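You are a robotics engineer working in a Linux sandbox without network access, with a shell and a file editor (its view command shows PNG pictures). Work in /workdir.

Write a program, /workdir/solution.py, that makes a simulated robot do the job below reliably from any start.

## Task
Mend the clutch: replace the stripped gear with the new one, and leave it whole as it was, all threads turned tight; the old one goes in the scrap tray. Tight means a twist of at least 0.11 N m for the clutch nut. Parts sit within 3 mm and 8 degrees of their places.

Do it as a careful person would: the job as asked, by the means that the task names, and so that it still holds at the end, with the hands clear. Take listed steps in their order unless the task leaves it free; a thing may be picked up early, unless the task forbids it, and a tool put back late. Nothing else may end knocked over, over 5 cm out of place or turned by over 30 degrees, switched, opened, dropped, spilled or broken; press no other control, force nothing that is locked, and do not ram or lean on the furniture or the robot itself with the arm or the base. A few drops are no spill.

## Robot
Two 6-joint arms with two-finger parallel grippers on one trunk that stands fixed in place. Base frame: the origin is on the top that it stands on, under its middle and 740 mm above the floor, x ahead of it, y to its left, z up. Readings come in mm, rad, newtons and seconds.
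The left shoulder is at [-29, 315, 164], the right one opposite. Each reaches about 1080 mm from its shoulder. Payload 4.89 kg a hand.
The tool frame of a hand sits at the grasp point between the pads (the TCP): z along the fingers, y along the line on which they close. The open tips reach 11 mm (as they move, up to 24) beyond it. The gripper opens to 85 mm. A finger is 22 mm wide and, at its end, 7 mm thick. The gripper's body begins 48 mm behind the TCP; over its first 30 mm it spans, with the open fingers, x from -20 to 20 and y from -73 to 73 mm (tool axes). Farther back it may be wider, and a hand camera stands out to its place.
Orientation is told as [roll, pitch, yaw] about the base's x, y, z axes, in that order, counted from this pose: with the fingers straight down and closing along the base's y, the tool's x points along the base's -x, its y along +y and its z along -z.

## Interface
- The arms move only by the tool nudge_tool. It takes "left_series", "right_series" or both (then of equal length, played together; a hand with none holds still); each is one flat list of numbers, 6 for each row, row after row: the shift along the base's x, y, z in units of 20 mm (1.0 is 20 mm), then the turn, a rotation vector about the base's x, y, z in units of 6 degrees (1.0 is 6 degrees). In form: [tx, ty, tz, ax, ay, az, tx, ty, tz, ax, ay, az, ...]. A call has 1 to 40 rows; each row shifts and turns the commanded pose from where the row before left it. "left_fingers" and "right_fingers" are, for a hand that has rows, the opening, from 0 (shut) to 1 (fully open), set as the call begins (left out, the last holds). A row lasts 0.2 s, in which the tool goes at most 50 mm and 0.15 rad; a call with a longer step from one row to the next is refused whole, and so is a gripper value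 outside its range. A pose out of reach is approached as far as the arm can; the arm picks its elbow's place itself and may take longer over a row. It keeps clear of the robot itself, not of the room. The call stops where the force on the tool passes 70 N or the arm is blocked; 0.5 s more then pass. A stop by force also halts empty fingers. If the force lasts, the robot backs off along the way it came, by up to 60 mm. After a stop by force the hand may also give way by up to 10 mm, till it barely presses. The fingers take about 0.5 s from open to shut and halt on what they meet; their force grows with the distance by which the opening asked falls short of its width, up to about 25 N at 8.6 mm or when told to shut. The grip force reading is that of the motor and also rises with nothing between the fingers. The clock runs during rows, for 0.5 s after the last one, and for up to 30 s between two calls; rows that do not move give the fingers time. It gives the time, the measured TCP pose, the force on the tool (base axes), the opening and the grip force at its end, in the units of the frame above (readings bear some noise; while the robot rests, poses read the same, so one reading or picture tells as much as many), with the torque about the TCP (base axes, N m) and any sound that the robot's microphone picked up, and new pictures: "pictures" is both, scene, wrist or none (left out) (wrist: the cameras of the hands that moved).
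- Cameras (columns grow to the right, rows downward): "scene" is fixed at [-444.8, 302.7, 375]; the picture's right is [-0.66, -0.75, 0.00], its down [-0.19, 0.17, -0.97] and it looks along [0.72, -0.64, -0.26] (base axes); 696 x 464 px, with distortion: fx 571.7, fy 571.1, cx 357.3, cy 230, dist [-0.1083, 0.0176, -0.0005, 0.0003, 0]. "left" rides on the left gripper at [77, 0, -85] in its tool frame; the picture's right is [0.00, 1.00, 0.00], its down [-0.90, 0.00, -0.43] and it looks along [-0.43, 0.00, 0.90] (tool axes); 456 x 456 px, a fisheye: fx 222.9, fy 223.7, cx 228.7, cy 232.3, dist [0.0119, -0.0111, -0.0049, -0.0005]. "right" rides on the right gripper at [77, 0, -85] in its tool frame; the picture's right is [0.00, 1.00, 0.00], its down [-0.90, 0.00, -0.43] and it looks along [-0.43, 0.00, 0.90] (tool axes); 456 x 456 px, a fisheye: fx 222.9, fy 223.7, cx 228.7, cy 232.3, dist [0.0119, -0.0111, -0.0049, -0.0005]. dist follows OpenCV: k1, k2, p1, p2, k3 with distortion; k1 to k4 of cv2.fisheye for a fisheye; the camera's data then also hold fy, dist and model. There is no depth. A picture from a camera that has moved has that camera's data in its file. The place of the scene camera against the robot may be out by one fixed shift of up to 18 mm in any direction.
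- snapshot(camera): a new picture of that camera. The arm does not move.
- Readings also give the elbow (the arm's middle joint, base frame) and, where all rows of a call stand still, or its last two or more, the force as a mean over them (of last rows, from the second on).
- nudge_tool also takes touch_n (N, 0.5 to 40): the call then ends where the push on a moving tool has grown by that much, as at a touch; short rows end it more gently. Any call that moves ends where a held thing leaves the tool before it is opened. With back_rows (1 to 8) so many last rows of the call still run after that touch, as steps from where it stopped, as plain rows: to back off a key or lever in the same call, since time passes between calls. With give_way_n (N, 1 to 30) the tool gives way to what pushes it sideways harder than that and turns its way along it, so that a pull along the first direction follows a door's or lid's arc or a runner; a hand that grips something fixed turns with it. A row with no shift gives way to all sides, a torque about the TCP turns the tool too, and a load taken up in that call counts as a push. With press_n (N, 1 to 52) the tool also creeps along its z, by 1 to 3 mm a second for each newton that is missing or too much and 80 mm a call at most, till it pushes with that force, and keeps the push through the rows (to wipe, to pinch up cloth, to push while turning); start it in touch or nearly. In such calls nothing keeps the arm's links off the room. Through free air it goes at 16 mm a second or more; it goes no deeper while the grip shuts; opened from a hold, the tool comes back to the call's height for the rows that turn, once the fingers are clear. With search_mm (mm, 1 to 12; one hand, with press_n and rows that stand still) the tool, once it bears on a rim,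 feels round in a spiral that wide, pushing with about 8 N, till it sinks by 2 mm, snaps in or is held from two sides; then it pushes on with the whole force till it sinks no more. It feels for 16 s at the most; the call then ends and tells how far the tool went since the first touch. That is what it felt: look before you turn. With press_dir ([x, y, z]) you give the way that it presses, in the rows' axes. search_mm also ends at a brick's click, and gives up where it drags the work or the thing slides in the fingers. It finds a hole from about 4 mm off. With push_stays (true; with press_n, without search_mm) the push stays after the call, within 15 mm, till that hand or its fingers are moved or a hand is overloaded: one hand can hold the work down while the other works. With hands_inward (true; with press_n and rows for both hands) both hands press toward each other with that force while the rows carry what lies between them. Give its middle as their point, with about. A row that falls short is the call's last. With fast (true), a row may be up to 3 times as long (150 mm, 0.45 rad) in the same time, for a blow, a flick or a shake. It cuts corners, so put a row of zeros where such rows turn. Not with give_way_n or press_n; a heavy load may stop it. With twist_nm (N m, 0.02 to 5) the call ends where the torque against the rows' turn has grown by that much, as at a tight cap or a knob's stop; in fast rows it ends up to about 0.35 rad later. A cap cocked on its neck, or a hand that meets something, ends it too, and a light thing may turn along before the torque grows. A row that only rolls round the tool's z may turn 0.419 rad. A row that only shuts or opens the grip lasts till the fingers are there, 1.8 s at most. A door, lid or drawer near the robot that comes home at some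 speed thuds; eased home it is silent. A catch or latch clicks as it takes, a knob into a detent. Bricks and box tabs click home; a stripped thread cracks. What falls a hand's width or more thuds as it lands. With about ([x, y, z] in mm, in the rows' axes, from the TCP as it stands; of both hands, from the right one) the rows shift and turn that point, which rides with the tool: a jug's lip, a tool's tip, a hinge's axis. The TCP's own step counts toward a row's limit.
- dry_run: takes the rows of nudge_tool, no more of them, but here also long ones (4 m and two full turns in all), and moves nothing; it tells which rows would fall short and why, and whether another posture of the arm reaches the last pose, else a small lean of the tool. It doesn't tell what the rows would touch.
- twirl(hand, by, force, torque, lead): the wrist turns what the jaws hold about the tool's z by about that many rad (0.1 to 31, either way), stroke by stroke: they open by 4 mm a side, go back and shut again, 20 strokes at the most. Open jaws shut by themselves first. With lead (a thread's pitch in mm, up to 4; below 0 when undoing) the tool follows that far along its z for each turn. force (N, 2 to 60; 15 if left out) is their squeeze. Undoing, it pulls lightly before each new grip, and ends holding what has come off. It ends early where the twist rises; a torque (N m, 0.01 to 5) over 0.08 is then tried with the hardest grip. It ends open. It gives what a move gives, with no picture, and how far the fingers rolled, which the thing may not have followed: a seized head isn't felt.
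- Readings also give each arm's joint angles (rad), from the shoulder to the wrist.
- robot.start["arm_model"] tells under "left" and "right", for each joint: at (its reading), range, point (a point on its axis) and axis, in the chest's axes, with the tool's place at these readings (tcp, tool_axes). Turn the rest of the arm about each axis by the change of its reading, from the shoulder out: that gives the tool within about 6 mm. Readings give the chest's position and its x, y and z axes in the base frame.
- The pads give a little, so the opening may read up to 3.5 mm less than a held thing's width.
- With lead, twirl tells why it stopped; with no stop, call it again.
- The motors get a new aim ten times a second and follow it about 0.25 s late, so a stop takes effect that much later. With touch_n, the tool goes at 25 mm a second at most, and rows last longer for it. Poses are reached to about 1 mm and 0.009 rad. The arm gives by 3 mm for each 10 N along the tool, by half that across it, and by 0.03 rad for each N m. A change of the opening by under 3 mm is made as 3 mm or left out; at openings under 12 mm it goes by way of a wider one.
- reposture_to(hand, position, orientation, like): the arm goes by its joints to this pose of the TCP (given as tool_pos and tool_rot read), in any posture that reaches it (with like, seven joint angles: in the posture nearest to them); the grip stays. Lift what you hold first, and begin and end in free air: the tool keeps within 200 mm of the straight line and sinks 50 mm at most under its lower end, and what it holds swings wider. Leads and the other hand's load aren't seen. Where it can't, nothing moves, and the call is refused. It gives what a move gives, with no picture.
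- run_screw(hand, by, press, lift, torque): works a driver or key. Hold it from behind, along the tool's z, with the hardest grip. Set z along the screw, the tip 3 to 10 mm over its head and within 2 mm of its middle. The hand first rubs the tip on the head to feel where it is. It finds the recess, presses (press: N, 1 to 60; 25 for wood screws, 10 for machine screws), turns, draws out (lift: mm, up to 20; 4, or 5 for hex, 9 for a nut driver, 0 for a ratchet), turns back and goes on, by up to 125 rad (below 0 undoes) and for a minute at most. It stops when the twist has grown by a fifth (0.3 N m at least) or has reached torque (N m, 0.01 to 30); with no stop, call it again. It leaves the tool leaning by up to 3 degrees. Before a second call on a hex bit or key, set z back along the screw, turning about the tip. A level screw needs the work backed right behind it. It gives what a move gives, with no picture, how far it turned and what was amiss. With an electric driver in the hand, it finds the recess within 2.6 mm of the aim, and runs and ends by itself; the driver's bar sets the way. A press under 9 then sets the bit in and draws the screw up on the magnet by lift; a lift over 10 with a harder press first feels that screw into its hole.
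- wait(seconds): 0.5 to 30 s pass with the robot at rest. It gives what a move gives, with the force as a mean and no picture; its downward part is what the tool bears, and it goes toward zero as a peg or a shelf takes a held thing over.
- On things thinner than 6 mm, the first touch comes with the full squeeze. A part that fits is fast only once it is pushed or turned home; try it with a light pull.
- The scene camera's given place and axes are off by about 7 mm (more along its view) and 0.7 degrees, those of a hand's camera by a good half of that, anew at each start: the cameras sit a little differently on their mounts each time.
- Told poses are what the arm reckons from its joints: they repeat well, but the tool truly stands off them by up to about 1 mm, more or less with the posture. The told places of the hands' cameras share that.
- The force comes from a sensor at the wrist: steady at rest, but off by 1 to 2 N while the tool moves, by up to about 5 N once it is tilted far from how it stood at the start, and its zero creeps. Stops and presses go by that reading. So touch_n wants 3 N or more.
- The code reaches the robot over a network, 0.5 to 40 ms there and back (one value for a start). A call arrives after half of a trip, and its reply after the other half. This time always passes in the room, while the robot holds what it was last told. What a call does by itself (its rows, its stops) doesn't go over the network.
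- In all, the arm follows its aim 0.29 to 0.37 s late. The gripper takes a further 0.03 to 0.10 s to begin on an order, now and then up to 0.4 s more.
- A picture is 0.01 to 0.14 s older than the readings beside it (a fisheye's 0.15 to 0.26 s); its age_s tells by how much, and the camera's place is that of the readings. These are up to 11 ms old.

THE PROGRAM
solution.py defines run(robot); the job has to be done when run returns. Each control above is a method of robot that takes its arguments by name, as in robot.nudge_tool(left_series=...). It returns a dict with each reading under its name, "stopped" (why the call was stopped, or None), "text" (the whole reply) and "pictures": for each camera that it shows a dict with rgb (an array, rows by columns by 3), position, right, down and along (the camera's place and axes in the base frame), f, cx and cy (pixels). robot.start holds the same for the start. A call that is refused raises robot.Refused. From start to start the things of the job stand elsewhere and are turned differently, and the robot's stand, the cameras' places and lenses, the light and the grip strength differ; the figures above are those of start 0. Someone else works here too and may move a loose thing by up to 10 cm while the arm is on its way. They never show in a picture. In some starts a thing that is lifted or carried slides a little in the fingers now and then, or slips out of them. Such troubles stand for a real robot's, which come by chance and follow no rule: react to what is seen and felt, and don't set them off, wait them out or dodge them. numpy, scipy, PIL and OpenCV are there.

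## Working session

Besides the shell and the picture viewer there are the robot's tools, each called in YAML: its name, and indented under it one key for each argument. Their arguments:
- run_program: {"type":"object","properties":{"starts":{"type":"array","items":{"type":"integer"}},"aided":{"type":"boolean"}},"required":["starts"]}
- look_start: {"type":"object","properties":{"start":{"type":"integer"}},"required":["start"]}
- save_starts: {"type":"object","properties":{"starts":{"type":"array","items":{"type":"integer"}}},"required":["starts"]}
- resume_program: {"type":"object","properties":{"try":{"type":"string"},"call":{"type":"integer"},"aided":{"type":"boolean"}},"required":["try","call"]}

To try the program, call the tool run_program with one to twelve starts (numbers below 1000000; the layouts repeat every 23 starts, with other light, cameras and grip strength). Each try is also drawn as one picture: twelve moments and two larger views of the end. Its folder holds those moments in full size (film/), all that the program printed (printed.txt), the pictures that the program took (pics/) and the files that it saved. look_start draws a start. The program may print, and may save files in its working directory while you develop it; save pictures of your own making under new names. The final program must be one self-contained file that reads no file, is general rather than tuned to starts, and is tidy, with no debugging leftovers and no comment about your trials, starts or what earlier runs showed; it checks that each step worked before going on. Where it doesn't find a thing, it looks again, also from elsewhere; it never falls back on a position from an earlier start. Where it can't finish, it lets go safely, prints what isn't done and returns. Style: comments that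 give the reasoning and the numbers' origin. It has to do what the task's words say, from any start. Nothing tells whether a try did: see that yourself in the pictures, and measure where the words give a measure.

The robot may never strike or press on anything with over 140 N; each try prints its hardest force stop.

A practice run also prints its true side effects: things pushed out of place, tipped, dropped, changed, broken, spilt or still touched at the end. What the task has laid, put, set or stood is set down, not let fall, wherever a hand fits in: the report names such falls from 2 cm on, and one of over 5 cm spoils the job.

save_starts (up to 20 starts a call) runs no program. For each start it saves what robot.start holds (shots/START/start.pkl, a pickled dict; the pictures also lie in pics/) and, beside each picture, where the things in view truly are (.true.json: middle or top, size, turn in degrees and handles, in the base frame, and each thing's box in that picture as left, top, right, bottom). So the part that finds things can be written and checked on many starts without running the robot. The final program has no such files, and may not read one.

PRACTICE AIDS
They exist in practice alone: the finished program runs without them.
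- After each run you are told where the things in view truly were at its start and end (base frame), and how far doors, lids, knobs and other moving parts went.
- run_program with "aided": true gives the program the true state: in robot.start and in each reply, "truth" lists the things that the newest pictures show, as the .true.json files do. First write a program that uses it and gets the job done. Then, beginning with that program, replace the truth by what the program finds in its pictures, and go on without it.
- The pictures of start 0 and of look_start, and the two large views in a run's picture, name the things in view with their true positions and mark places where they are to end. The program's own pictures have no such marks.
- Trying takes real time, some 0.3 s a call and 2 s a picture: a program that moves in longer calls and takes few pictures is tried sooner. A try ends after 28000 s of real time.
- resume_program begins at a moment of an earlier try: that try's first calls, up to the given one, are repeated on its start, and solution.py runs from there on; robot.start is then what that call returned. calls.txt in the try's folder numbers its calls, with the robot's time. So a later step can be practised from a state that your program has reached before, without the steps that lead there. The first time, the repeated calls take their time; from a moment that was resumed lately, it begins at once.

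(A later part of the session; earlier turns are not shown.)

```bash
cd /workdir && cat src/d_job.py
```

```text
# ---------------------------------------------------------------------------------------------
# The job
# ---------------------------------------------------------------------------------------------

ATTEMPTS = 5
LOOK_BACK = 40.0       # with the hand this far to the side, a held part does not hide the unit
SURVEY_POSES = [(200, -180, 330, 0, 0), (150, -180, 330, -90, 0), (170, -300, 300, -180, 0),
                (110, -180, 330, -200, 0), (230, -80, 330, 0, 0), (250, -320, 300, -30, 0)]
MAT_GRID = np.stack(np.meshgrid(np.arange(40, 311, 10.0), np.arange(-330, 1, 10.0)), -1).reshape(-1, 2)


def yaws_near(yaw, spacing=20):
    """All usable yaws, the nearest to the given one first."""
    return sorted(np.arange(YAW_MIN, YAW_MAX + 1, spacing), key=lambda other: abs(other - yaw))


class Job:
    def __init__(self, robot):
        self.robot = robot
        self.hand = Hand(robot)
        self.eye = Eye()
        self.nut, self.spring, self.plate, self.old_gear, self.new_gear = self.parts = make_parts()
        self.unit = None            # x and y of the shaft, and the bearing of the motor from it
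        self.tray = None            # x, y and yaw
        self.stand = None           # x and y
        self.held = None            # the underside's middle of the held part, in the tool frame
        self.shifted = np.zeros(2)  # how far this program has moved the unit on purpose
        self.nut_top = None         # TCP height at which the shut fingers touch the tight nut
        self.overview = None

    # ----- knowing where things are -----

    def view(self):
        picture = self.hand.picture()
        return self.eye.view(picture, self.hand)

    def stack(self):
        return [part for part in self.parts if part.on_shaft]

    def survey(self, *finders):
        """Look from above, and from elsewhere if need be, until each finder has found its thing."""
        finders = list(finders)
        for pose in SURVEY_POSES:
            way = self.hand.way_to(pose)
            if way is None:
                continue
            self.hand.go(*way)
            view = self.view()
            if pose == SURVEY_POSES[0] or self.overview is None:
                self.overview = view
            finders = [finder for finder in finders if not finder(view)]
            if not finders:
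                return
        raise Trouble("a thing is not to be found (" + ", ".join(f.__name__ for f in finders) + ")")

    def spot_unit(self, view):
        found = self.eye.search_unit(view, self.stack())
        self.unit = self.unit if found is None else found
        return found is not None

    def spot_tray(self, view):
        found = self.eye.search_tray(view)
        self.tray = self.tray if found is None else found
        return found is not None

    def spot_new_gear(self, view):
        found = self.eye.search_part(view, self.new_gear)
        if found is not None:
            self.stand = self.new_gear.xy = found
        return found is not None

    def look_at_unit(self, yaws, z=TRAVEL_Z):
        """Measure the unit from close by with the first of the yaws that the arm reaches."""
        for _ in range(ATTEMPTS):
            poses = [[*(self.unit[:2] + back * unit_vector(yaw)), height, yaw, 0.0]
                     for height in (z, z + 70) for yaw in yaws for back in (LOOK_BACK, 0.0)]
            self.hand.go(*self.first_way(poses)[1])
            view = self.view()
            found = self.eye.fit_unit(view, self.unit, self.stack())
            if found is None:
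                self.survey(self.spot_unit, self.spot_tray)
                continue
            moved = distance(found, self.unit)
            self.unit = found
            if moved < 15:
                return view
        raise Trouble("the drive unit cannot be measured")

    def first_way(self, poses, then=lambda pose: ()):
        for pose in poses:
            way = self.hand.way_to(pose, then(np.asarray(pose, float)))
            if way is not None:
                return np.asarray(pose, float), way
        raise Retry("the arm reaches none of the poses that would do")

    def calibrate(self):
        views = []
        for yaw, z in ((60, 220), (-30, TRAVEL_Z), (-120, 220), (-120, TRAVEL_Z), (-210, TRAVEL_Z), (-210, 220)):
            views.append(self.look_at_unit(yaws_near(yaw)[:5], z))
        self.unit = self.eye.calibrate(views, self.unit, self.stack())

    def posts(self, but=None):
        """What stands on the mat, as upright cylinders (x, y, radius, top)."""
        along = unit_vector(self.unit[2])
        posts = [(*(self.unit[:2] + u * along), radius, top) for u, radius, top in UNIT_POSTS]
        edge = np.linspace(-48, 48, 13)
        rim = np.vstack([np.c_[edge, edge * 0 + side] for side in (-48, 48)])
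        turn = np.array([unit_vector(self.tray[2]), unit_vector(self.tray[2] + 90)])
        posts += [(*point, 3.0, TRAY_RIM) for point in np.vstack([rim, rim[:, ::-1]]) @ turn + self.tray[:2]]
        posts.append((*self.stand, 45.0, STAND_PLATE))
        return posts + [(*part.xy, part.radius, part.z + part.height)
                        for part in self.parts if part.xy is not None and part is not but]

    # ----- poses for gripping -----

    def grip_pose(self, part, xy, z, yaw, pitch=0.0):
        """The pose in which the fingers hold a part whose underside is at z."""
        dip = 11 * abs(np.sin(np.radians(pitch)))   # a leaning finger's corner is lower than its middle
        tips = max(z + part.tips, 1.5) + dip
        return np.array([*([*xy, tips] - tip_reach(part.width) * attitude(yaw, pitch)[:, 2]), yaw, pitch])

    def shaft_yaws(self, part):
        """Yaws for work on the shaft. Fingers round a gear have to keep away from the pinion."""
        yaws = yaws_near(self.hand.pose[3])
        if part.is_gear:
            yaws = [wrap(self.unit[2] + half + off, YAW_MIN) for off in (0, 15, -15, 30, -30) for half in (0, 180)]
            yaws = [yaw for yaw in yaws if yaw <= YAW_MAX]
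        return yaws

    def table_poses(self, part, xy, z, pitches=(0.0,)):
        """Grip poses for a part off the unit, those with room to spare first."""
        posts = self.posts(but=part)
        poses = [self.grip_pose(part, xy, z, yaw, pitch)
                 for pitch in pitches for yaw in yaws_near(self.hand.pose[3], 15)]
        gaps = [clearance(pose, part.width + 14, posts) for pose in poses]
        order = sorted(range(len(poses)), key=lambda i: (abs(poses[i][4]), -min(gaps[i], 5.0)))
        return [poses[i] for i in order if gaps[i] > 0]

    # ----- taking parts -----

    def close_on(self, part, pose, z):
        """Sink round a part with open fingers and grip it."""
        hand = self.hand
        if hand.feel_down(pose[2], step=4.0):
            raise Retry(f"the fingers met something on their way to the {part.name}")
        hand.fingers(0)
        if abs(hand.width - part.width) > 3:
            hand.fingers(part.width + 14)
            raise Retry(f"the fingers did not find the {part.name}")
        hand.held_width = hand.width
        self.held = hand.axes.T @ (np.array([*self.target, z]) - hand.position)
        self.held[1] = 0.0   # closing fingers centre a part between them

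    def take_from_shaft(self, part, z):
        hand = self.hand
        self.look_at_unit(self.shaft_yaws(part))
        poses = [self.grip_pose(part, self.unit[:2], z, yaw) for yaw in self.shaft_yaws(part)]
        pose, _ = self.first_way(poses)
        hand.go(raised(pose, TRAVEL_Z - pose[2]), raised(pose, 20), opening=part.width + 14)
        self.target = self.unit[:2]
        self.close_on(part, pose, z)

    def take_from_table(self, part):
        hand = self.hand
        for _ in range(ATTEMPTS):
            poses = self.table_poses(part, part.xy, part.z, (0.0, -8.0, -16.0, 8.0, 16.0, -24.0))
            hover, way = self.first_way([raised(pose, 45) for pose in poses], lambda pose: [raised(pose, -45)])
            hand.go(*way, opening=part.width + 24)
            found = self.eye.fit_part(self.view(), part)
            if found is None:
                self.find_again(part)
                continue
            moved = distance(found, part.xy)
            part.xy = found
            if moved < 8:
                pose = self.grip_pose(part, found, part.z, *hover[3:])
                hand.go(raised(pose, 25), opening=part.width + 14)
                self.target = found
                self.close_on(part, pose, part.z)
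                return
        raise Trouble(f"the {part.name} cannot be measured")

    def find_again(self, part):
        def spot_part(view):
            found = self.eye.search_part(view, part)
            part.xy = part.xy if found is None else found
            return found is not None
        self.survey(self.spot_unit, self.spot_tray, spot_part)

    def take(self, part):
        hand = self.hand
        if part.on_shaft:
            self.take_from_shaft(part, part.seat if part is not self.nut else NUT_FREE)
            # Slowly, as the bore has only half a millimetre of play on the shaft.
            hand.rise(hand.aim[2] + SHAFT_TOP + 6 - part.seat, step=5.0)
        else:
            self.take_from_table(part)
            hand.rise(hand.aim[2] + 15, step=5.0)
        part.on_shaft, part.xy = False, None

    # ----- putting parts down -----

    def held_pose(self, xy, z, yaw, pitch=0.0):
        """The pose that brings the held part's underside to the given place."""
        return np.array([*([*xy, z] - attitude(yaw, pitch) @ self.held), yaw, pitch])

    def set_down(self, part, xy, z, poses, room=10.0):
        hand = self.hand
        hovers = [self.held_pose(xy, z + 25, *pose[3:]) for pose in poses]
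        hover, way = self.first_way(hovers, lambda pose: [raised(pose, -27)])
        hand.go(*way)
        if hand.feel_down(hover[2] - 18, step=3.0) or not hand.feel_down(hover[2] - 31):
            raise Retry(f"the {part.name} did not meet the surface where it should")
        hand.fingers(part.width + room)
        part.xy, part.z = np.array(xy), z
        hand.go(raised(hand.pose, 45), step=15.0)

    def free_spots(self, part):
        """Bare places on the mat, near the unit but with room for the hand."""
        posts = np.array(self.posts(but=part))
        gaps = (np.linalg.norm(MAT_GRID[:, None] - posts[:, :2], axis=2) - posts[:, 2]).min(axis=1)
        good = (gaps > part.radius + 25) & self.eye.bare(self.overview, MAT_GRID, part.radius + 20)
        good &= np.linalg.norm(MAT_GRID - self.tray[:2], axis=1) > 70
        # The hand needs about 150 mm round the mast and 220 mm round the right arm's base to turn freely.
        cost = (np.linalg.norm(MAT_GRID - self.unit[:2], axis=1) + 3 * np.maximum(part.radius + 50 - gaps, 0)
                + 3 * np.maximum(150 - np.linalg.norm(MAT_GRID, axis=1), 0)
                + 3 * np.maximum(220 - np.linalg.norm(MAT_GRID - (60, -420), axis=1), 0))
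        return MAT_GRID[good][np.argsort(cost[good])]

    def lay_aside(self, part):
        pitch = self.hand.pose[4]
        for xy in self.free_spots(part)[:40:4]:
            poses = self.table_poses(part, xy, 0.0, (round(pitch / 4) * 4.0,))
            if poses and self.hand.way_to(poses[0]) is not None:
                self.set_down(part, xy, 0.0, poses)
                return
        raise Trouble(f"there is no room for the {part.name}")

    def scrap(self, part):
        self.survey(self.spot_tray)
        poses = self.table_poses(part, self.tray[:2], TRAY_FLOOR)
        self.set_down(part, self.tray[:2], TRAY_FLOOR, poses, room=7.0)

    def mount(self, part):
        """Thread the held part onto the shaft and lower it to its seat."""
        hand = self.hand
        if abs(hand.pose[4]) > 3:
            self.lay_aside(part)
            raise Retry(f"the {part.name} has to be taken with upright fingers")
        seat = NUT_FREE if part is self.nut else part.seat
        for _ in range(3):
            view = self.look_at_unit(self.shaft_yaws(part))
            self.held = self.eye.fit_held(view, part, self.held)
            hovers = [self.held_pose(self.unit[:2], SHAFT_TOP + 5, yaw) for yaw in self.shaft_yaws(part)]
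            hover, _ = self.first_way(hovers, lambda pose: [raised(pose, seat - SHAFT_TOP - 5)])
            hand.go(raised(hover, TRAVEL_Z - hover[2]))
            hand.settle(hover)
            level = hover[2] - SHAFT_TOP - 5   # TCP height less the height of the part's underside
            if hand.feel_down(level + SHAFT_TOP - 6) and hand.position[2] > level + SHAFT_TOP - 2.8:
                # It stands on the chamfers: a light press lets it slide to the middle.
                hand.play(STILL * 5, press_n=6.0, give_way_n=1.0)
                if hand.position[2] > level + SHAFT_TOP - 2.5:
                    hand.rise(TRAVEL_Z)
                    continue
            if part is not self.nut:
                hand.feel_down(level + seat + 4, step=2.0)
                hand.feel_down(level + seat - 4)
            if abs(hand.position[2] - level - seat) < 2.5:
                hand.fingers(part.width + 10)
                part.on_shaft = True
                hand.rise(TRAVEL_Z, step=15.0)
                return
            hand.rise(TRAVEL_Z, step=5.0)
        self.lay_aside(part)
        raise Retry(f"the {part.name} did not go down the shaft")

    def transfer(self, part, put):
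        for attempt in range(ATTEMPTS):
            try:
                self.take(part)
                put(part)
                return
            except Retry as why:
                print(f"{why}; trying again")
                self.recover(part)
        raise Trouble(f"the {part.name} could not be moved")

    def recover(self, part):
        hand = self.hand
        if hand.held_width is not None:
            hand.rise(TRAVEL_Z, step=10.0)
            self.lay_aside(part)
        hand.rise(TRAVEL_Z, step=15.0)
        if part.xy is None and not part.on_shaft:
            hand.fingers(85)
            part.z = 0.0
            self.find_again(part)

    # ----- the nut -----

    def free_yaws(self):
        """The longest run of yaws through which the hand can turn the nut."""
        usable = [yaw for yaw in np.arange(YAW_MIN, YAW_MAX + 1, 20)
                  if self.hand.way_to([*self.unit[:2], 112.0, yaw, 0.0]) is not None]
        runs = np.split(usable, np.flatnonzero(np.diff(usable) > 20) + 1)
        run = max(runs, key=len)
        if len(run) < 5:
            raise Trouble("the hand has no room to turn the nut")
        return run[0] + 5, run[-1] - 5

    def touch_nut(self, yaw):
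        """Set the shut fingers on top of the nut and tell the height of the TCP."""
        hand = self.hand
        self.look_at_unit(yaws_near(yaw))
        over = np.array([*self.unit[:2], 140.0, yaw, 0.0])
        hand.travel(raised(over, TRAVEL_Z - 140), opening=0)
        hand.settle(over, within=0.7)
        if not hand.feel_down(124.0):
            raise Retry("the nut is not under the fingers")
        return hand.position[2]

    def press_on_nut(self, force):
        hand = self.hand
        hand.play(STILL * 4, press_n=force, push_stays=True)
        # The arm gives sideways by 1.5 mm for each 10 N; yielding that much leaves a straight push.
        hand.play([[*(0.15 * hand.force[:2]), 0, 0, 0, 0]] + STILL * 2, press_n=force, push_stays=True)

    def stroke(self, start, end, z, **options):
        """Turn the nut from one yaw to another, pressing so that the unit does not turn with it."""
        hand = self.hand
        pose = np.array([*self.unit[:2], z, start, 0.0])
        if abs(start - hand.pose[3]) > 10:
            hand.play(hand.roll_rows(start - hand.pose[3], 23.0))
        hand.go(pose, step=10.0)
        hand.fingers(0)
        if abs(hand.width - self.nut.width) > 3:
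            raise Retry("the fingers did not find the nut")
        rows = STILL * 2 + hand.roll_rows(end - start, options.pop("step", 23.0))
        stopped = hand.play(rows, press_n=7.0, **options)
        self.unit[:2] = hand.position[:2]
        hand.fingers(self.nut.width + 12)
        return stopped

    def unscrew(self):
        hand = self.hand
        low, high = self.free_yaws()
        self.nut_top = self.touch_nut(low)
        self.press_on_nut(30.0)
        hand.play(hand.roll_rows(60.0, 10.0), press_n=30.0)
        hand.rise(TRAVEL_Z)
        self.look_at_unit(yaws_near(hand.pose[3]))
        hand.go([*self.unit[:2], TRAVEL_Z, hand.pose[3], 0.0], opening=self.nut.width + 12)
        turns = 60 / 360
        while turns < 6.3:
            self.stroke(low, high, 121.0 + turns)
            turns += (high - low) / 360
        hand.rise(TRAVEL_Z)

    def screw_on(self):
        hand = self.hand
        low, high = self.free_yaws()
        self.look_at_unit(yaws_near(high))
        hand.go([*self.unit[:2], TRAVEL_Z, hand.pose[3], 0.0], opening=self.nut.width + 12)
        turns = 0.0
        while turns < 8:
            near_end = turns + (high - low) / 360 > 5.0
            options = dict(twist_nm=0.05, step=10.0) if near_end else {}
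            if self.stroke(high, low, 127.0 - turns, **options):
                break
            turns += (high - low) / 360
        hand.rise(TRAVEL_Z)
        top = self.touch_nut(high)
        print("nut top", top, self.nut_top)
        self.press_on_nut(48.0)
        twists = []
        for _ in range(20):
            hand.play(hand.roll_rows(-5.0, 3.0), press_n=48.0, push_stays=True)
            twists.append(hand.twist)
            if len(twists) >= 4 and np.mean(twists[-4:]) > 0.18:
                break
        print("twists", twists)
        hand.rise(TRAVEL_Z)

    def do(self):
        park_right_arm(self.robot)
        self.survey(self.spot_unit, self.spot_tray, self.spot_new_gear)
        self.calibrate()
        self.unscrew()
        for part in (self.nut, self.spring, self.plate):
            self.transfer(part, self.lay_aside)
        self.transfer(self.old_gear, self.scrap)
        for part in (self.new_gear, self.plate, self.spring, self.nut):
            self.transfer(part, self.mount)
        self.screw_on()
        self.hand.fingers(85)
        self.survey(self.spot_unit)


def run(robot):
    job = Job(robot)
    try:
        job.do()
    except Trouble as why:
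        print(f"Not done: {why}.")
```

```bash
cd /workdir && ls runs && ls runs/021_start28 | head -80 && cat mont.py && ls shots/0 shots/0/pics && cat shots/0/pics/000_left.true.json | head -60
```

```text
003_start0
004_start0
005_start0
006_start0
007_start0
008_start0
009_start0
010_start0
011_start0
012_start0
013_start0
014_start0
015_start0
016_start0
017_start0
018_start0
019_start12
020_start1
021_start28
021_start29
021_start30
021_start33
021_start39
021_start40
021_start45
021_start46
calls.txt
film
film.png
log.txt
pics
printed.txt
solution.py
view001.pkl
view002.pkl
view003.pkl
view004.pkl
view005.pkl
view006.pkl
view007.pkl
view008.pkl
view009.pkl
view010.pkl
view011.pkl
view012.pkl
view013.pkl
view014.pkl
view015.pkl
view016.pkl
view017.pkl
view018.pkl
view019.pkl
view020.pkl
view021.pkl
view022.pkl
view023.pkl
view024.pkl
view025.pkl
import sys,cv2,numpy as np,os
# usage: mont.py out cols scale [crop x0,y0,x1,y1|-] [rot 0/1] files...
out,cols,sc,crop,rot=sys.argv[1],int(sys.argv[2]),float(sys.argv[3]),sys.argv[4],int(sys.argv[5])
ims=[]
for f in sys.argv[6:]:
    im=cv2.imread(f)
    if crop!='-':
        x0,y0,x1,y1=map(int,crop.split(',')); im=im[y0:y1,x0:x1]
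    if rot: im=im[::-1,::-1]
    im=cv2.resize(im,None,fx=sc,fy=sc,interpolation=cv2.INTER_CUBIC)
    cv2.putText(im,'/'.join(f.split('/')[-3::2])[-28:-4],(4,14),0,0.45,(0,255,255),1)
    ims.append(im)
h=max(i.shape[0] for i in ims); w=max(i.shape[1] for i in ims)
ims=[cv2.copyMakeBorder(i,0,h-i.shape[0],0,w-i.shape[1],0) for i in ims]
while len(ims)%cols: ims.append(ims[0]*0)
cv2.imwrite(out,np.vstack([np.hstack(ims[i:i+cols]) for i in range(0,len(ims),cols)]))
shots/0:
pics
start.pkl

shots/0/pics:
000_left.json
000_left.png
000_left.true.json
000_right.json
000_right.png
000_right.true.json
000_scene.json
000_scene.png
000_scene.true.json
{"time_s": 0.0, "things": [{"name": "drive unit", "centre": [109.0, -219.0, 51.0], "size": [108.0, 52.0, 101.0], "yaw": -76.0, "tilt": 0, "foot_top_z": [0.0, 101.0], "box": [89, 15, 166, 69]}, {"name": "new gear", "centre": [155.0, -342.0, 17.0], "size": [49.0, 49.0, 7.0], "yaw": -84.0, "tilt": 0, "foot_top_z": [13.0, 20.0], "box": [66, 63, 94, 94]}, {"name": "pressure plate", "centre": [109.0, -221.0, 71.0], "size": [36.0, 36.0, 13.0], "yaw": -76.0, "tilt": 0, "foot_top_z": [65.0, 78.0], "box": [105, 25, 132, 49]}, {"name": "clutch spring", "centre": [109.0, -221.0, 85.0], "size": [11.0, 11.0, 14.0], "yaw": -76.0, "tilt": 0, "foot_top_z": [78.0, 92.0], "box": [111, 30, 120, 38]}, {"name": "clutch nut", "centre": [109.0, -221.0, 98.0], "size": [22.0, 22.0, 13.0], "yaw": -76.0, "tilt": 0, "foot_top_z": [92.0, 105.0], "box": [99, 21, 121, 40]}, {"name": "stripped gear", "centre": [109.0, -221.0, 62.0], "size": [49.0, 49.0, 7.0], "yaw": -76.0, "tilt": 0, "foot_top_z": [58.0, 65.0], "box": [99, 21, 139, 55]}, {"name": "scrap tray", "top": [200.0, -25.0, 4.0], "size": [92.0, 92.0], "yaw": -90.0}, {"name": "leaflet", "centre": [382.0, -156.0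, 133.0], "size": [420.0, 193.0, 265.0], "yaw": -87.0, "tilt": 0, "foot_top_z": [0.0, 265.0], "box": [6, 120, 320, 288]}, {"name": "scrap tray", "centre": [200.0, -25.0, 11.0], "size": [100.0, 100.0, 22.0], "yaw": -90.0, "tilt": 0, "foot_top_z": [0.0, 22.0], "box": [201, 50, 266, 103]}]}
```

```bash
cd /workdir && python - <<'E'
import pickle,glob
for f in sorted(glob.glob('runs/021_start28/view*.pkl')):
    v=pickle.load(open(f,'rb'))
    print(f[-7:-4],v['who'],v['t'],v['p'].round(1),v['width'],v['held'],list(v['truth']))
print({k:(x if k!='rgb' else x.shape) for k,x in v['pic'].items()})
print(v['truth'])
E
```

```text
001 survey 13.1 [ 200.1 -180.2  329.5] 85.2 None ['drive unit', 'new gear', 'pressure plate', 'clutch spring', 'clutch nut', 'stripped gear', 'scrap tray', 'leaflet', 'gear stand']
002 look_at_unit 16.7 [100.3 -97.4 220.2] 85.2 None ['drive unit', 'new gear', 'pressure plate', 'clutch spring', 'clutch nut', 'stripped gear', 'scrap tray', 'gear stand', 'leaflet', 'green plug', 'yellow plug', 'black plug']
003 look_at_unit 21.3 [ 111.  -157.8  151.1] 85.2 None ['drive unit', 'new gear', 'pressure plate', 'clutch spring', 'clutch nut', 'stripped gear', 'scrap tray', 'gear stand', 'leaflet', 'green plug', 'yellow plug']
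004 look_at_unit 25.3 [  60.7 -166.9  219.8] 85.2 None ['drive unit', 'new gear', 'pressure plate', 'clutch spring', 'clutch nut', 'stripped gear', 'gear stand', 'scrap tray', 'leaflet']
005 look_at_unit 27.1 [  60.6 -166.4  152.1] 85.2 None ['drive unit', 'new gear', 'pressure plate', 'clutch spring', 'clutch nut', 'stripped gear', 'gear stand', 'scrap tray', 'leaflet']
006 look_at_unit 31.7 [  49.6 -106.7  151.2] 85.2 None ['drive unit', 'new gear', 'pressure plate', 'clutch spring', 'clutch nut', 'stripped gear', 'scrap tray', 'gear stand', 'leaflet', 'green plug', 'yellow plug', 'red plug', 'black plug']
007 look_at_unit 33.5 [  49.5 -106.1  219.5] 85.2 None ['drive unit', 'new gear', 'pressure plate', 'clutch spring', 'clutch nut', 'stripped gear', 'scrap tray', 'gear stand', 'leaflet', 'blue plug', 'green plug', 'yellow plug']
008 look_at_unit 35.4 [  49.7 -106.6  151.9] 85.2 None ['drive unit', 'new gear', 'pressure plate', 'clutch spring', 'clutch nut', 'stripped gear', 'scrap tray', 'gear stand', 'leaflet', 'green plug', 'yellow plug', 'red plug', 'black plug']
009 look_at_unit 49.2 [  42.1 -145.   152.1] 0.0 None ['drive unit', 'new gear', 'pressure plate', 'clutch spring', 'clutch nut', 'stripped gear', 'scrap tray', 'gear stand', 'leaflet', 'blue plug', 'green plug', 'yellow plug']
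010 look_at_unit 141.6 [ 87.7 -94.  150.9] 33.6 None ['drive unit', 'new gear', 'pressure plate', 'clutch spring', 'clutch nut', 'stripped gear', 'scrap tray', 'gear stand', 'leaflet', 'green plug', 'yellow plug', 'red plug', 'black plug']
011 look_at_unit 159.8 [ 87.7 -93.9 151.4] 31.5 None ['drive unit', 'new gear', 'pressure plate', 'clutch spring', 'clutch nut', 'stripped gear', 'scrap tray', 'gear stand', 'leaflet', 'green plug', 'yellow plug', 'red plug', 'black plug']
012 look_at_unit 189.4 [  43.7 -119.3  151.7] 21.3 None ['drive unit', 'new gear', 'pressure plate', 'clutch spring', 'clutch nut', 'stripped gear', 'scrap tray', 'gear stand', 'leaflet', 'blue plug', 'green plug', 'yellow plug', 'red plug', 'black plug']
013 look_at_unit 211.9 [  76.6 -172.8  151.3] 25.5 None ['drive unit', 'new gear', 'pressure plate', 'clutch spring', 'clutch nut', 'stripped gear', 'gear stand', 'scrap tray', 'leaflet']
014 survey 224.7 [ 200.5 -181.4  330.2] 49.2 49.2 ['drive unit', 'new gear', 'pressure plate', 'clutch spring', 'clutch nut', 'stripped gear', 'scrap tray', 'leaflet', 'gear stand']
015 take_from_table 239.3 [ 131.6 -279.8   78.2] 72.9 None ['drive unit', 'new gear', 'pressure plate', 'clutch spring', 'clutch nut', 'stripped gear', 'gear stand', 'scrap tray', 'leaflet']
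016 look_at_unit 252.9 [  76.3 -171.8  151.7] 49.2 49.2 ['drive unit', 'new gear', 'pressure plate', 'clutch spring', 'clutch nut', 'stripped gear', 'gear stand', 'scrap tray', 'leaflet']
017 take_from_table 273.9 [2.199e+02 2.000e-01 7.440e+01] 39.9 None ['drive unit', 'new gear', 'pressure plate', 'clutch spring', 'clutch nut', 'stripped gear', 'scrap tray', 'yellow plug', 'green plug', 'gear stand', 'black plug', 'leaflet']
018 look_at_unit 284.6 [  74.  -171.8  152.1] 15.9 15.9 ['drive unit', 'new gear', 'pressure plate', 'clutch spring', 'clutch nut', 'stripped gear', 'gear stand', 'scrap tray', 'leaflet']
019 take_from_table 305.3 [ 130.3 -178.8   71.6] 34.8 None ['drive unit', 'new gear', 'pressure plate', 'clutch spring', 'clutch nut', 'stripped gear', 'scrap tray', 'gear stand', 'leaflet', 'green plug', 'yellow plug']
020 look_at_unit 315.1 [  43.4 -118.6  152.2] 11.1 11.1 ['drive unit', 'new gear', 'pressure plate', 'clutch spring', 'clutch nut', 'stripped gear', 'scrap tray', 'gear stand', 'leaflet', 'blue plug', 'green plug', 'yellow plug', 'red plug', 'black plug']
021 take_from_table 332.5 [149.9 -39.8  71.6] 45.9 None ['drive unit', 'new gear', 'pressure plate', 'clutch spring', 'clutch nut', 'stripped gear', 'scrap tray', 'gear stand', 'yellow plug', 'green plug', 'leaflet', 'black plug', 'red plug']
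022 look_at_unit 341.8 [  43.2 -118.8  152.2] 21.9 21.9 ['drive unit', 'new gear', 'pressure plate', 'clutch spring', 'clutch nut', 'stripped gear', 'scrap tray', 'gear stand', 'leaflet', 'blue plug', 'green plug', 'yellow plug', 'red plug', 'black plug']
023 look_at_unit 358.9 [ 87.9 -95.  152.2] 31.2 None ['drive unit', 'new gear', 'pressure plate', 'clutch spring', 'clutch nut', 'stripped gear', 'scrap tray', 'gear stand', 'leaflet', 'green plug', 'yellow plug', 'red plug', 'black plug']
024 look_at_unit 460.4 [ 87.8 -92.9 151.7] 33.6 None ['drive unit', 'new gear', 'pressure plate', 'clutch spring', 'clutch nut', 'stripped gear', 'scrap tray', 'gear stand', 'leaflet', 'green plug', 'yellow plug', 'red plug', 'black plug']
025 survey 482.1 [ 200.2 -179.7  330.5] 84.9 None ['drive unit', 'new gear', 'pressure plate', 'clutch spring', 'clutch nut', 'stripped gear', 'scrap tray', 'leaflet', 'gear stand']
{'position': array([ 123.5, -180.2,  415. ]), 'right': array([-7.0e-04,  1.0e+00,  7.8e-03]), 'down': array([ 0.9014, -0.0028,  0.4331]), 'along': array([ 0.4331,  0.0073, -0.9013]), 'f': 222.9, 'cx': 228.7, 'cy': 232.3, 'fy': 223.7, 'dist': array([ 0.0119, -0.0111, -0.0049, -0.0005]), 'model': 'fisheye', 'age_s': 0.201, 'rgb': (456, 456, 3)}
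{'drive unit': {'name': 'drive unit', 'centre': [81.0, -130.0, 51.0], 'size': [108.0, 52.0, 101.0], 'yaw': -97.0, 'tilt': 0, 'foot_top_z': [0.0, 101.0]}, 'new gear': {'name': 'new gear', 'centre': [81.0, -132.0, 61.0], 'size': [49.0, 49.0, 7.0], 'yaw': 175.0, 'tilt': 0, 'foot_top_z': [58.0, 65.0]}, 'pressure plate': {'name': 'pressure plate', 'centre': [80.0, -132.0, 71.0], 'size': [36.0, 36.0, 13.0], 'yaw': -101.0, 'tilt': 0, 'foot_top_z': [65.0, 78.0]}, 'clutch spring': {'name': 'clutch spring', 'centre': [81.0, -132.0, 85.0], 'size': [11.0, 11.0, 14.0], 'yaw': -17.0, 'tilt': 0, 'foot_top_z': [78.0, 92.0]}, 'clutch nut': {'name': 'clutch nut', 'centre': [81.0, -132.0, 98.0], 'size': [22.0, 22.0, 13.0], 'yaw': 95.0, 'tilt': 0, 'foot_top_z': [92.0, 105.0]}, 'stripped gear': {'name': 'stripped gear', 'centre': [205.0, -142.0, 8.0], 'size': [49.0, 49.0, 7.0], 'yaw': 5.0, 'tilt': 0, 'foot_top_z': [4.0, 11.0]}, 'scrap tray': {'name': 'scrap tray', 'centre': [205.0, -142.0, 11.0], 'size': [100.0, 100.0, 22.0], 'yaw': 103.0, 'tilt': 0, 'foot_top_z': [0.0, 22.0]}, 'leaflet': {'name': 'leaflet', 'centre': [416.0, -260.0, 133.0], 'size': [420.0, 193.0, 265.0], 'yaw': -90.0, 'tilt': 0, 'foot_top_z': [0.0, 265.0]}, 'gear stand': {'name': 'gear stand', 'centre': [131.0, -280.0, 9.0], 'size': [64.0, 64.0, 17.0], 'yaw': -69.0, 'tilt': 0, 'foot_top_z': [0.0, 17.0]}}
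```

```bash
cd /workdir && ls runs/021_start28/pics | head -8; ls runs/021_start28/pics | wc -l; cat > sheet.py <<'E'
import pickle,glob,sys,cv2,numpy as np
out,cols,sc=sys.argv[1],int(sys.argv[2]),float(sys.argv[3])
ims=[]
for f in sys.argv[4:]:
    v=pickle.load(open(f,'rb'))
    im=np.ascontiguousarray(v['pic']['rgb'][:,:,::-1])
    im=cv2.resize(im,None,fx=sc,fy=sc,interpolation=cv2.INTER_CUBIC)
    cv2.putText(im,f.split('/')[-2][-7:]+' '+f[-7:-4],(4,14),0,0.45,(0,255,255),1)
    ims.append(im)
while len(ims)%cols: ims.append(ims[0]*0)
cv2.imwrite(out,np.vstack([np.hstack(ims[i:i+cols]) for i in range(0,len(ims),cols)]))
E
python sheet.py v/s1.png 4 1 runs/021_start28/view00[1-8].pkl runs/021_start28/view01[0-3].pkl;python sheet.py v/s2.png 4 1 runs/021_start28/view01[4-9].pkl runs/021_start28/view02[0-5].pkl
```

```text
000_left.json
000_left.png
000_right.json
000_right.png
000_scene.json
000_scene.png
006_left.json
006_left.png
56
```

View /workdir/v/s1.png

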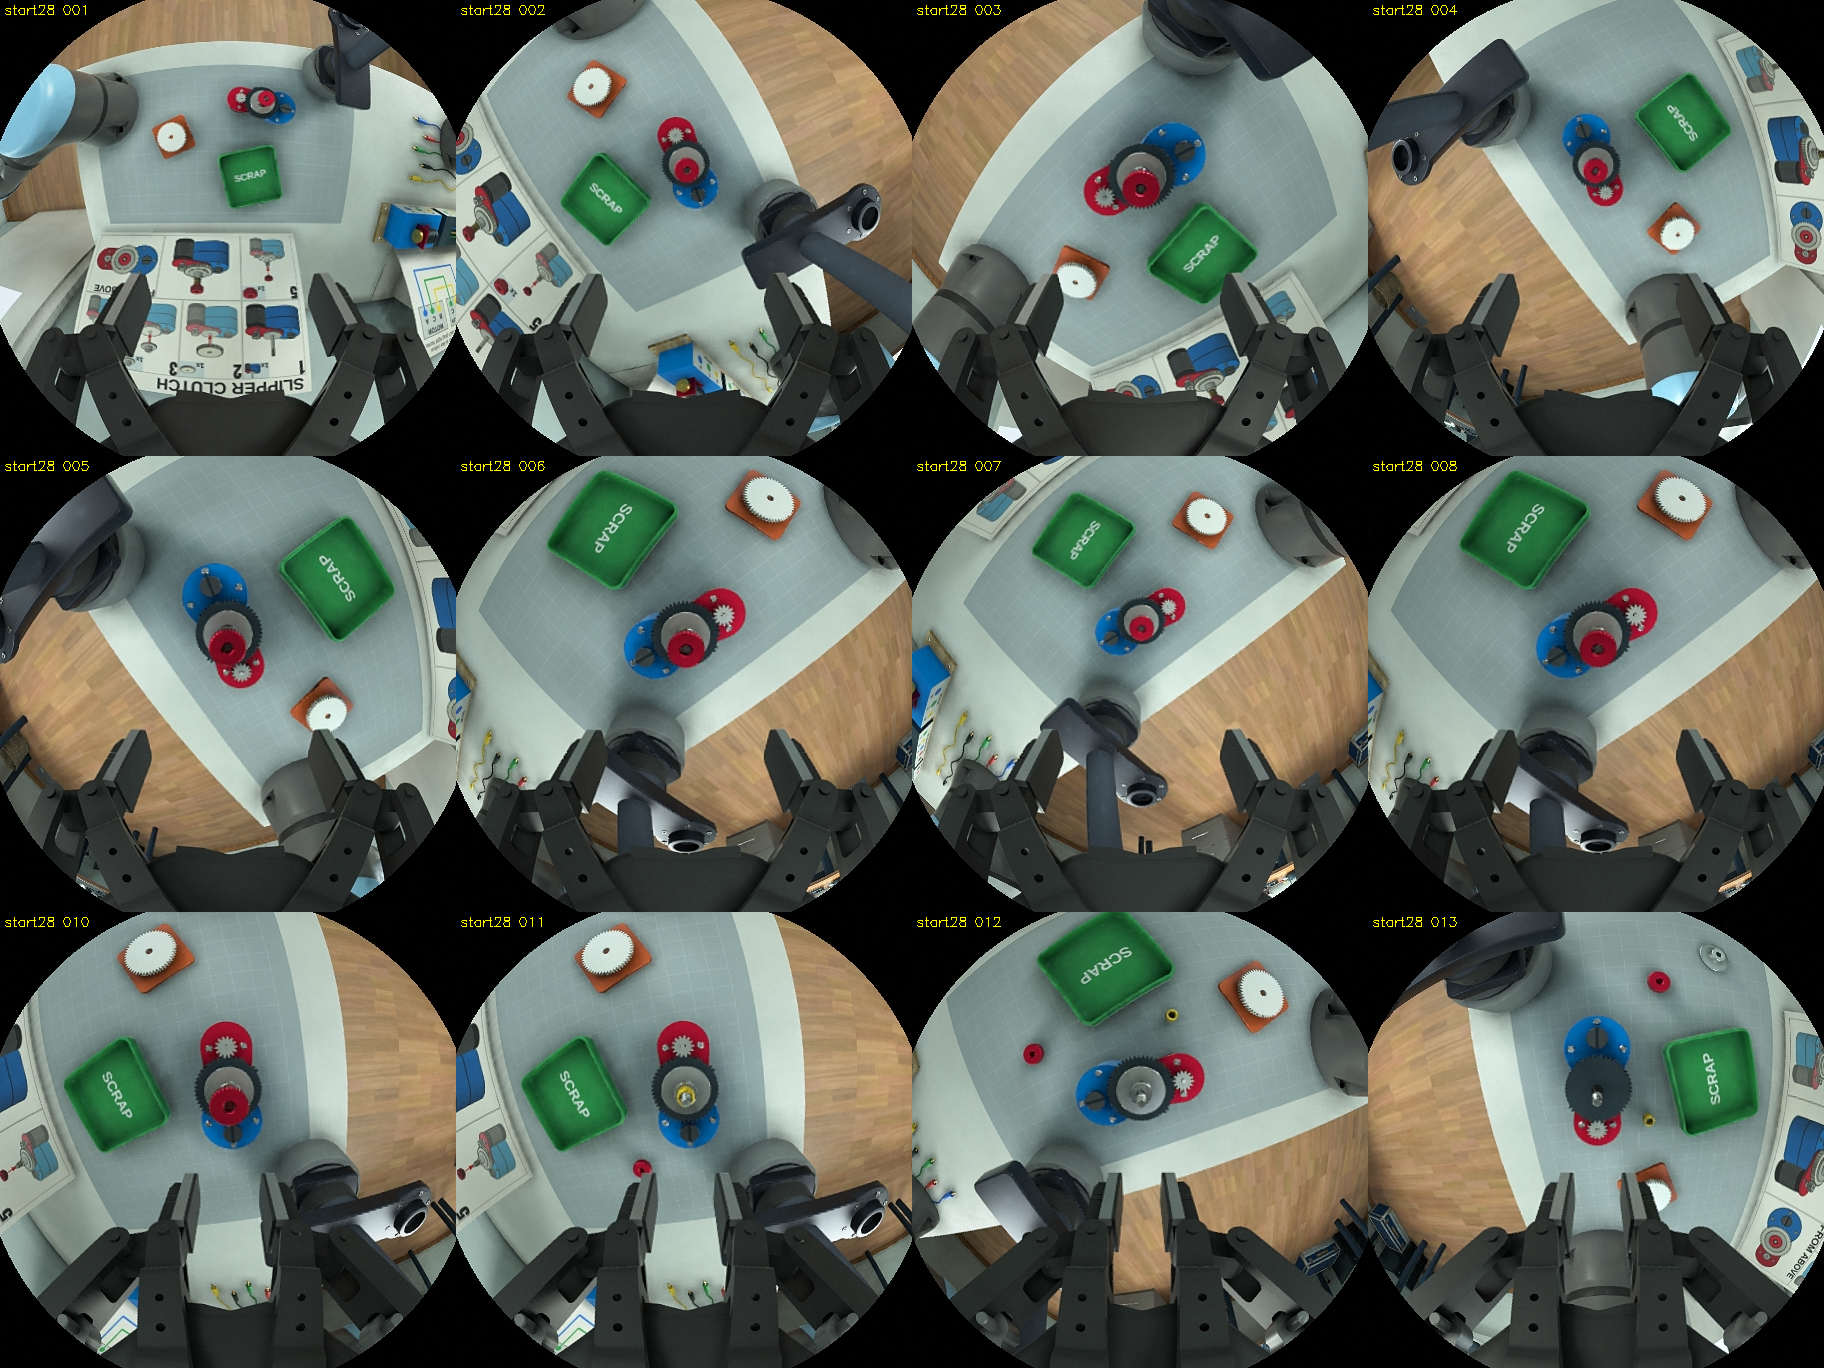

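View /workdir/v/s2.png

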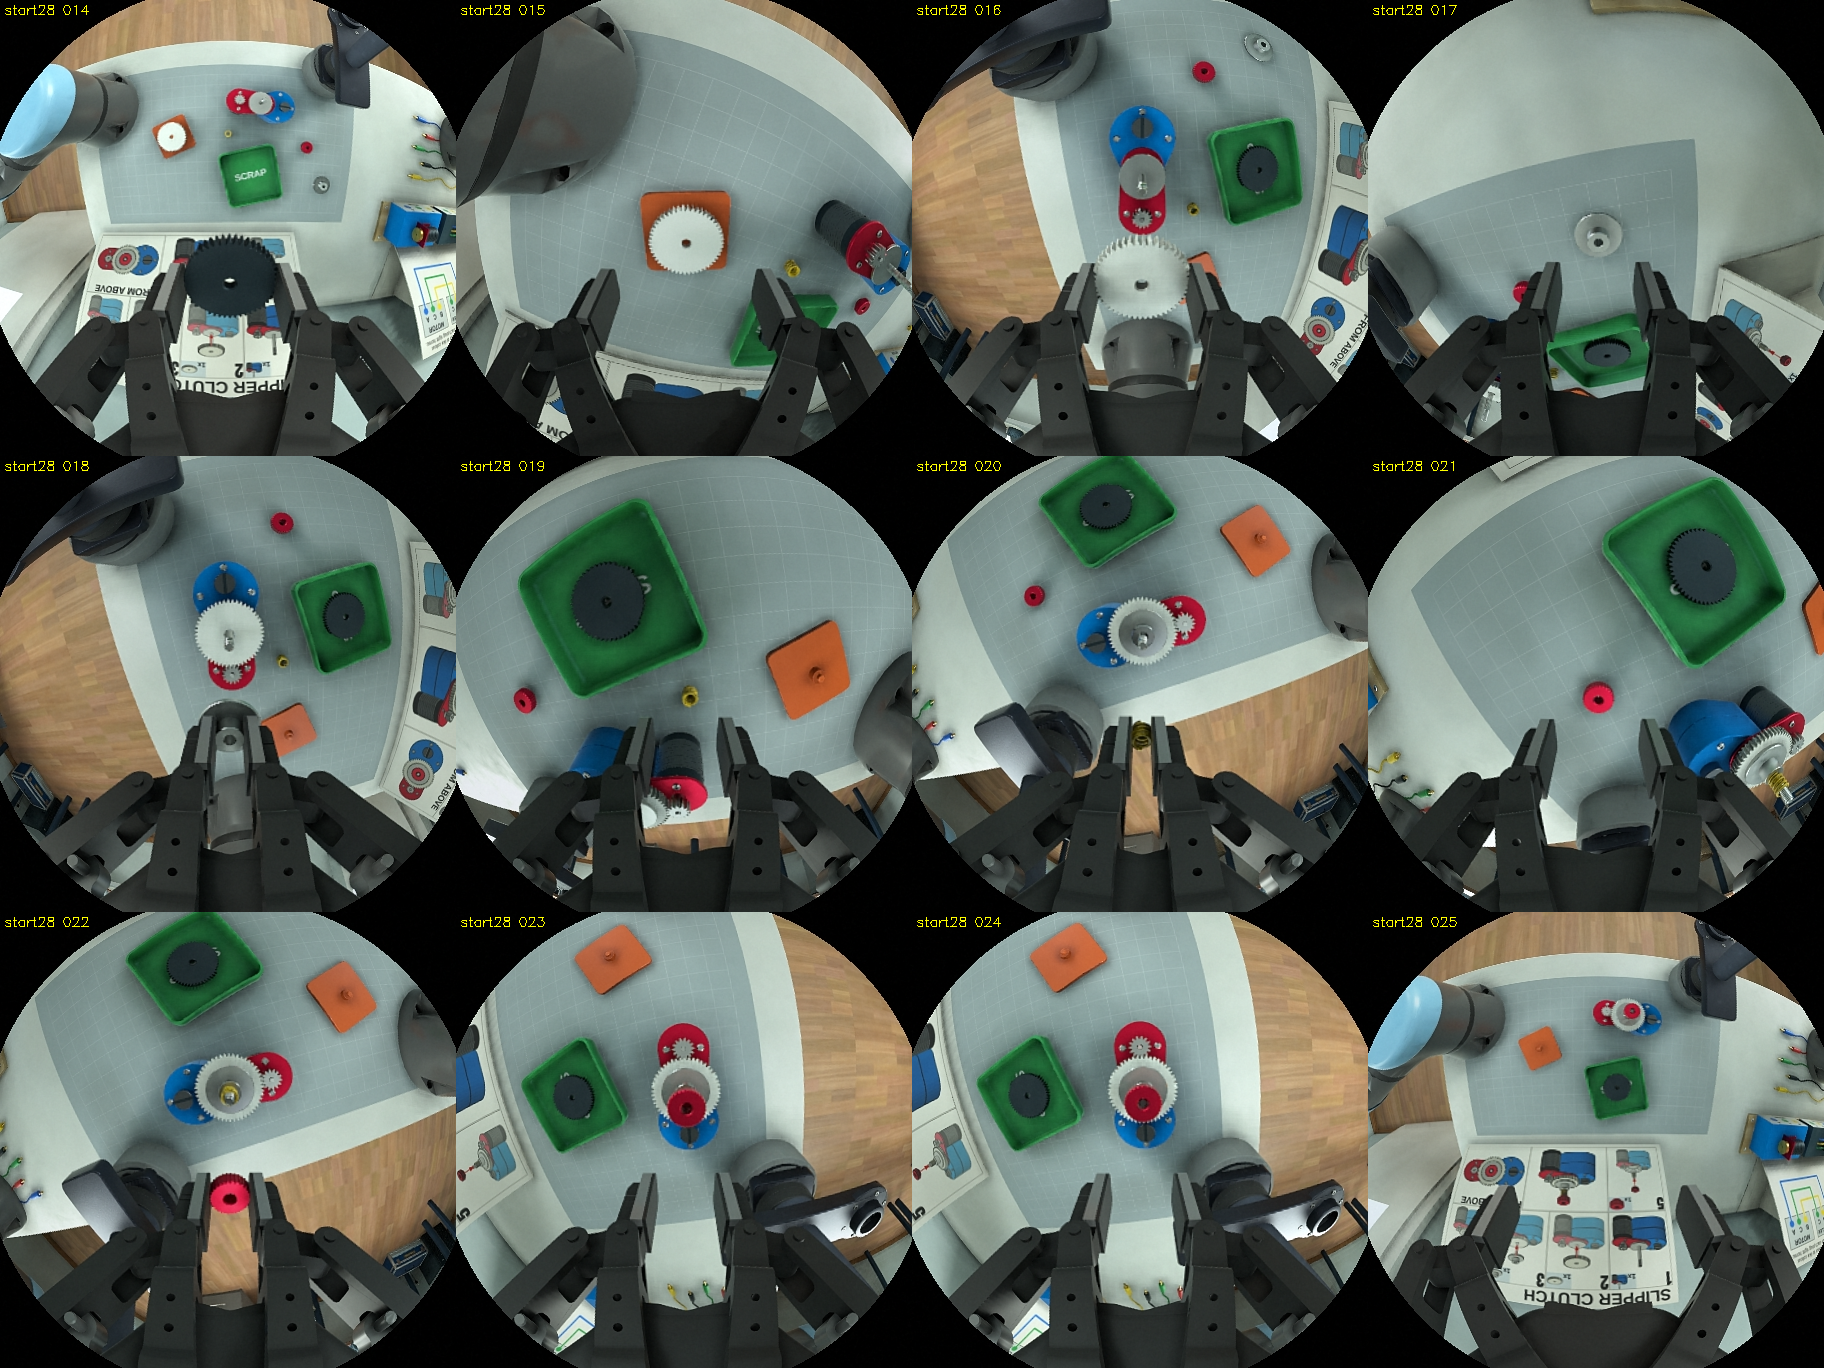

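```bash
cd /workdir && python sheet.py v/s1.png 5 0.8 runs/02[01]_*/view001.pkl; cat > zoom.py <<'E'
import pickle,sys,cv2,numpy as np
out,cols,sc=sys.argv[1],int(sys.argv[2]),float(sys.argv[3])
x0,y0,x1,y1=map(int,sys.argv[4].split(','))
ims=[]
for f in sys.argv[5:]:
    v=pickle.load(open(f,'rb'))
    im=np.ascontiguousarray(v['pic']['rgb'][y0:y1,x0:x1,::-1])
    im=cv2.resize(im,None,fx=sc,fy=sc,interpolation=cv2.INTER_CUBIC)
    cv2.putText(im,f.split('/')[-2][-7:]+' '+f[-7:-4],(4,14),0,0.45,(0,255,255),1)
    ims.append(im)
while len(ims)%cols: ims.append(ims[0]*0)
cv2.imwrite(out,np.vstack([np.hstack(ims[i:i+cols]) for i in range(0,len(ims),cols)]))
E
python zoom.py v/s2.png 4 3 155,100,305,250 runs/021_start28/view0{03,11,12,13,16,18,22,24}.pkl runs/021_start{30,39,45,46}/view005.pkl
```

```text
(no output)
```

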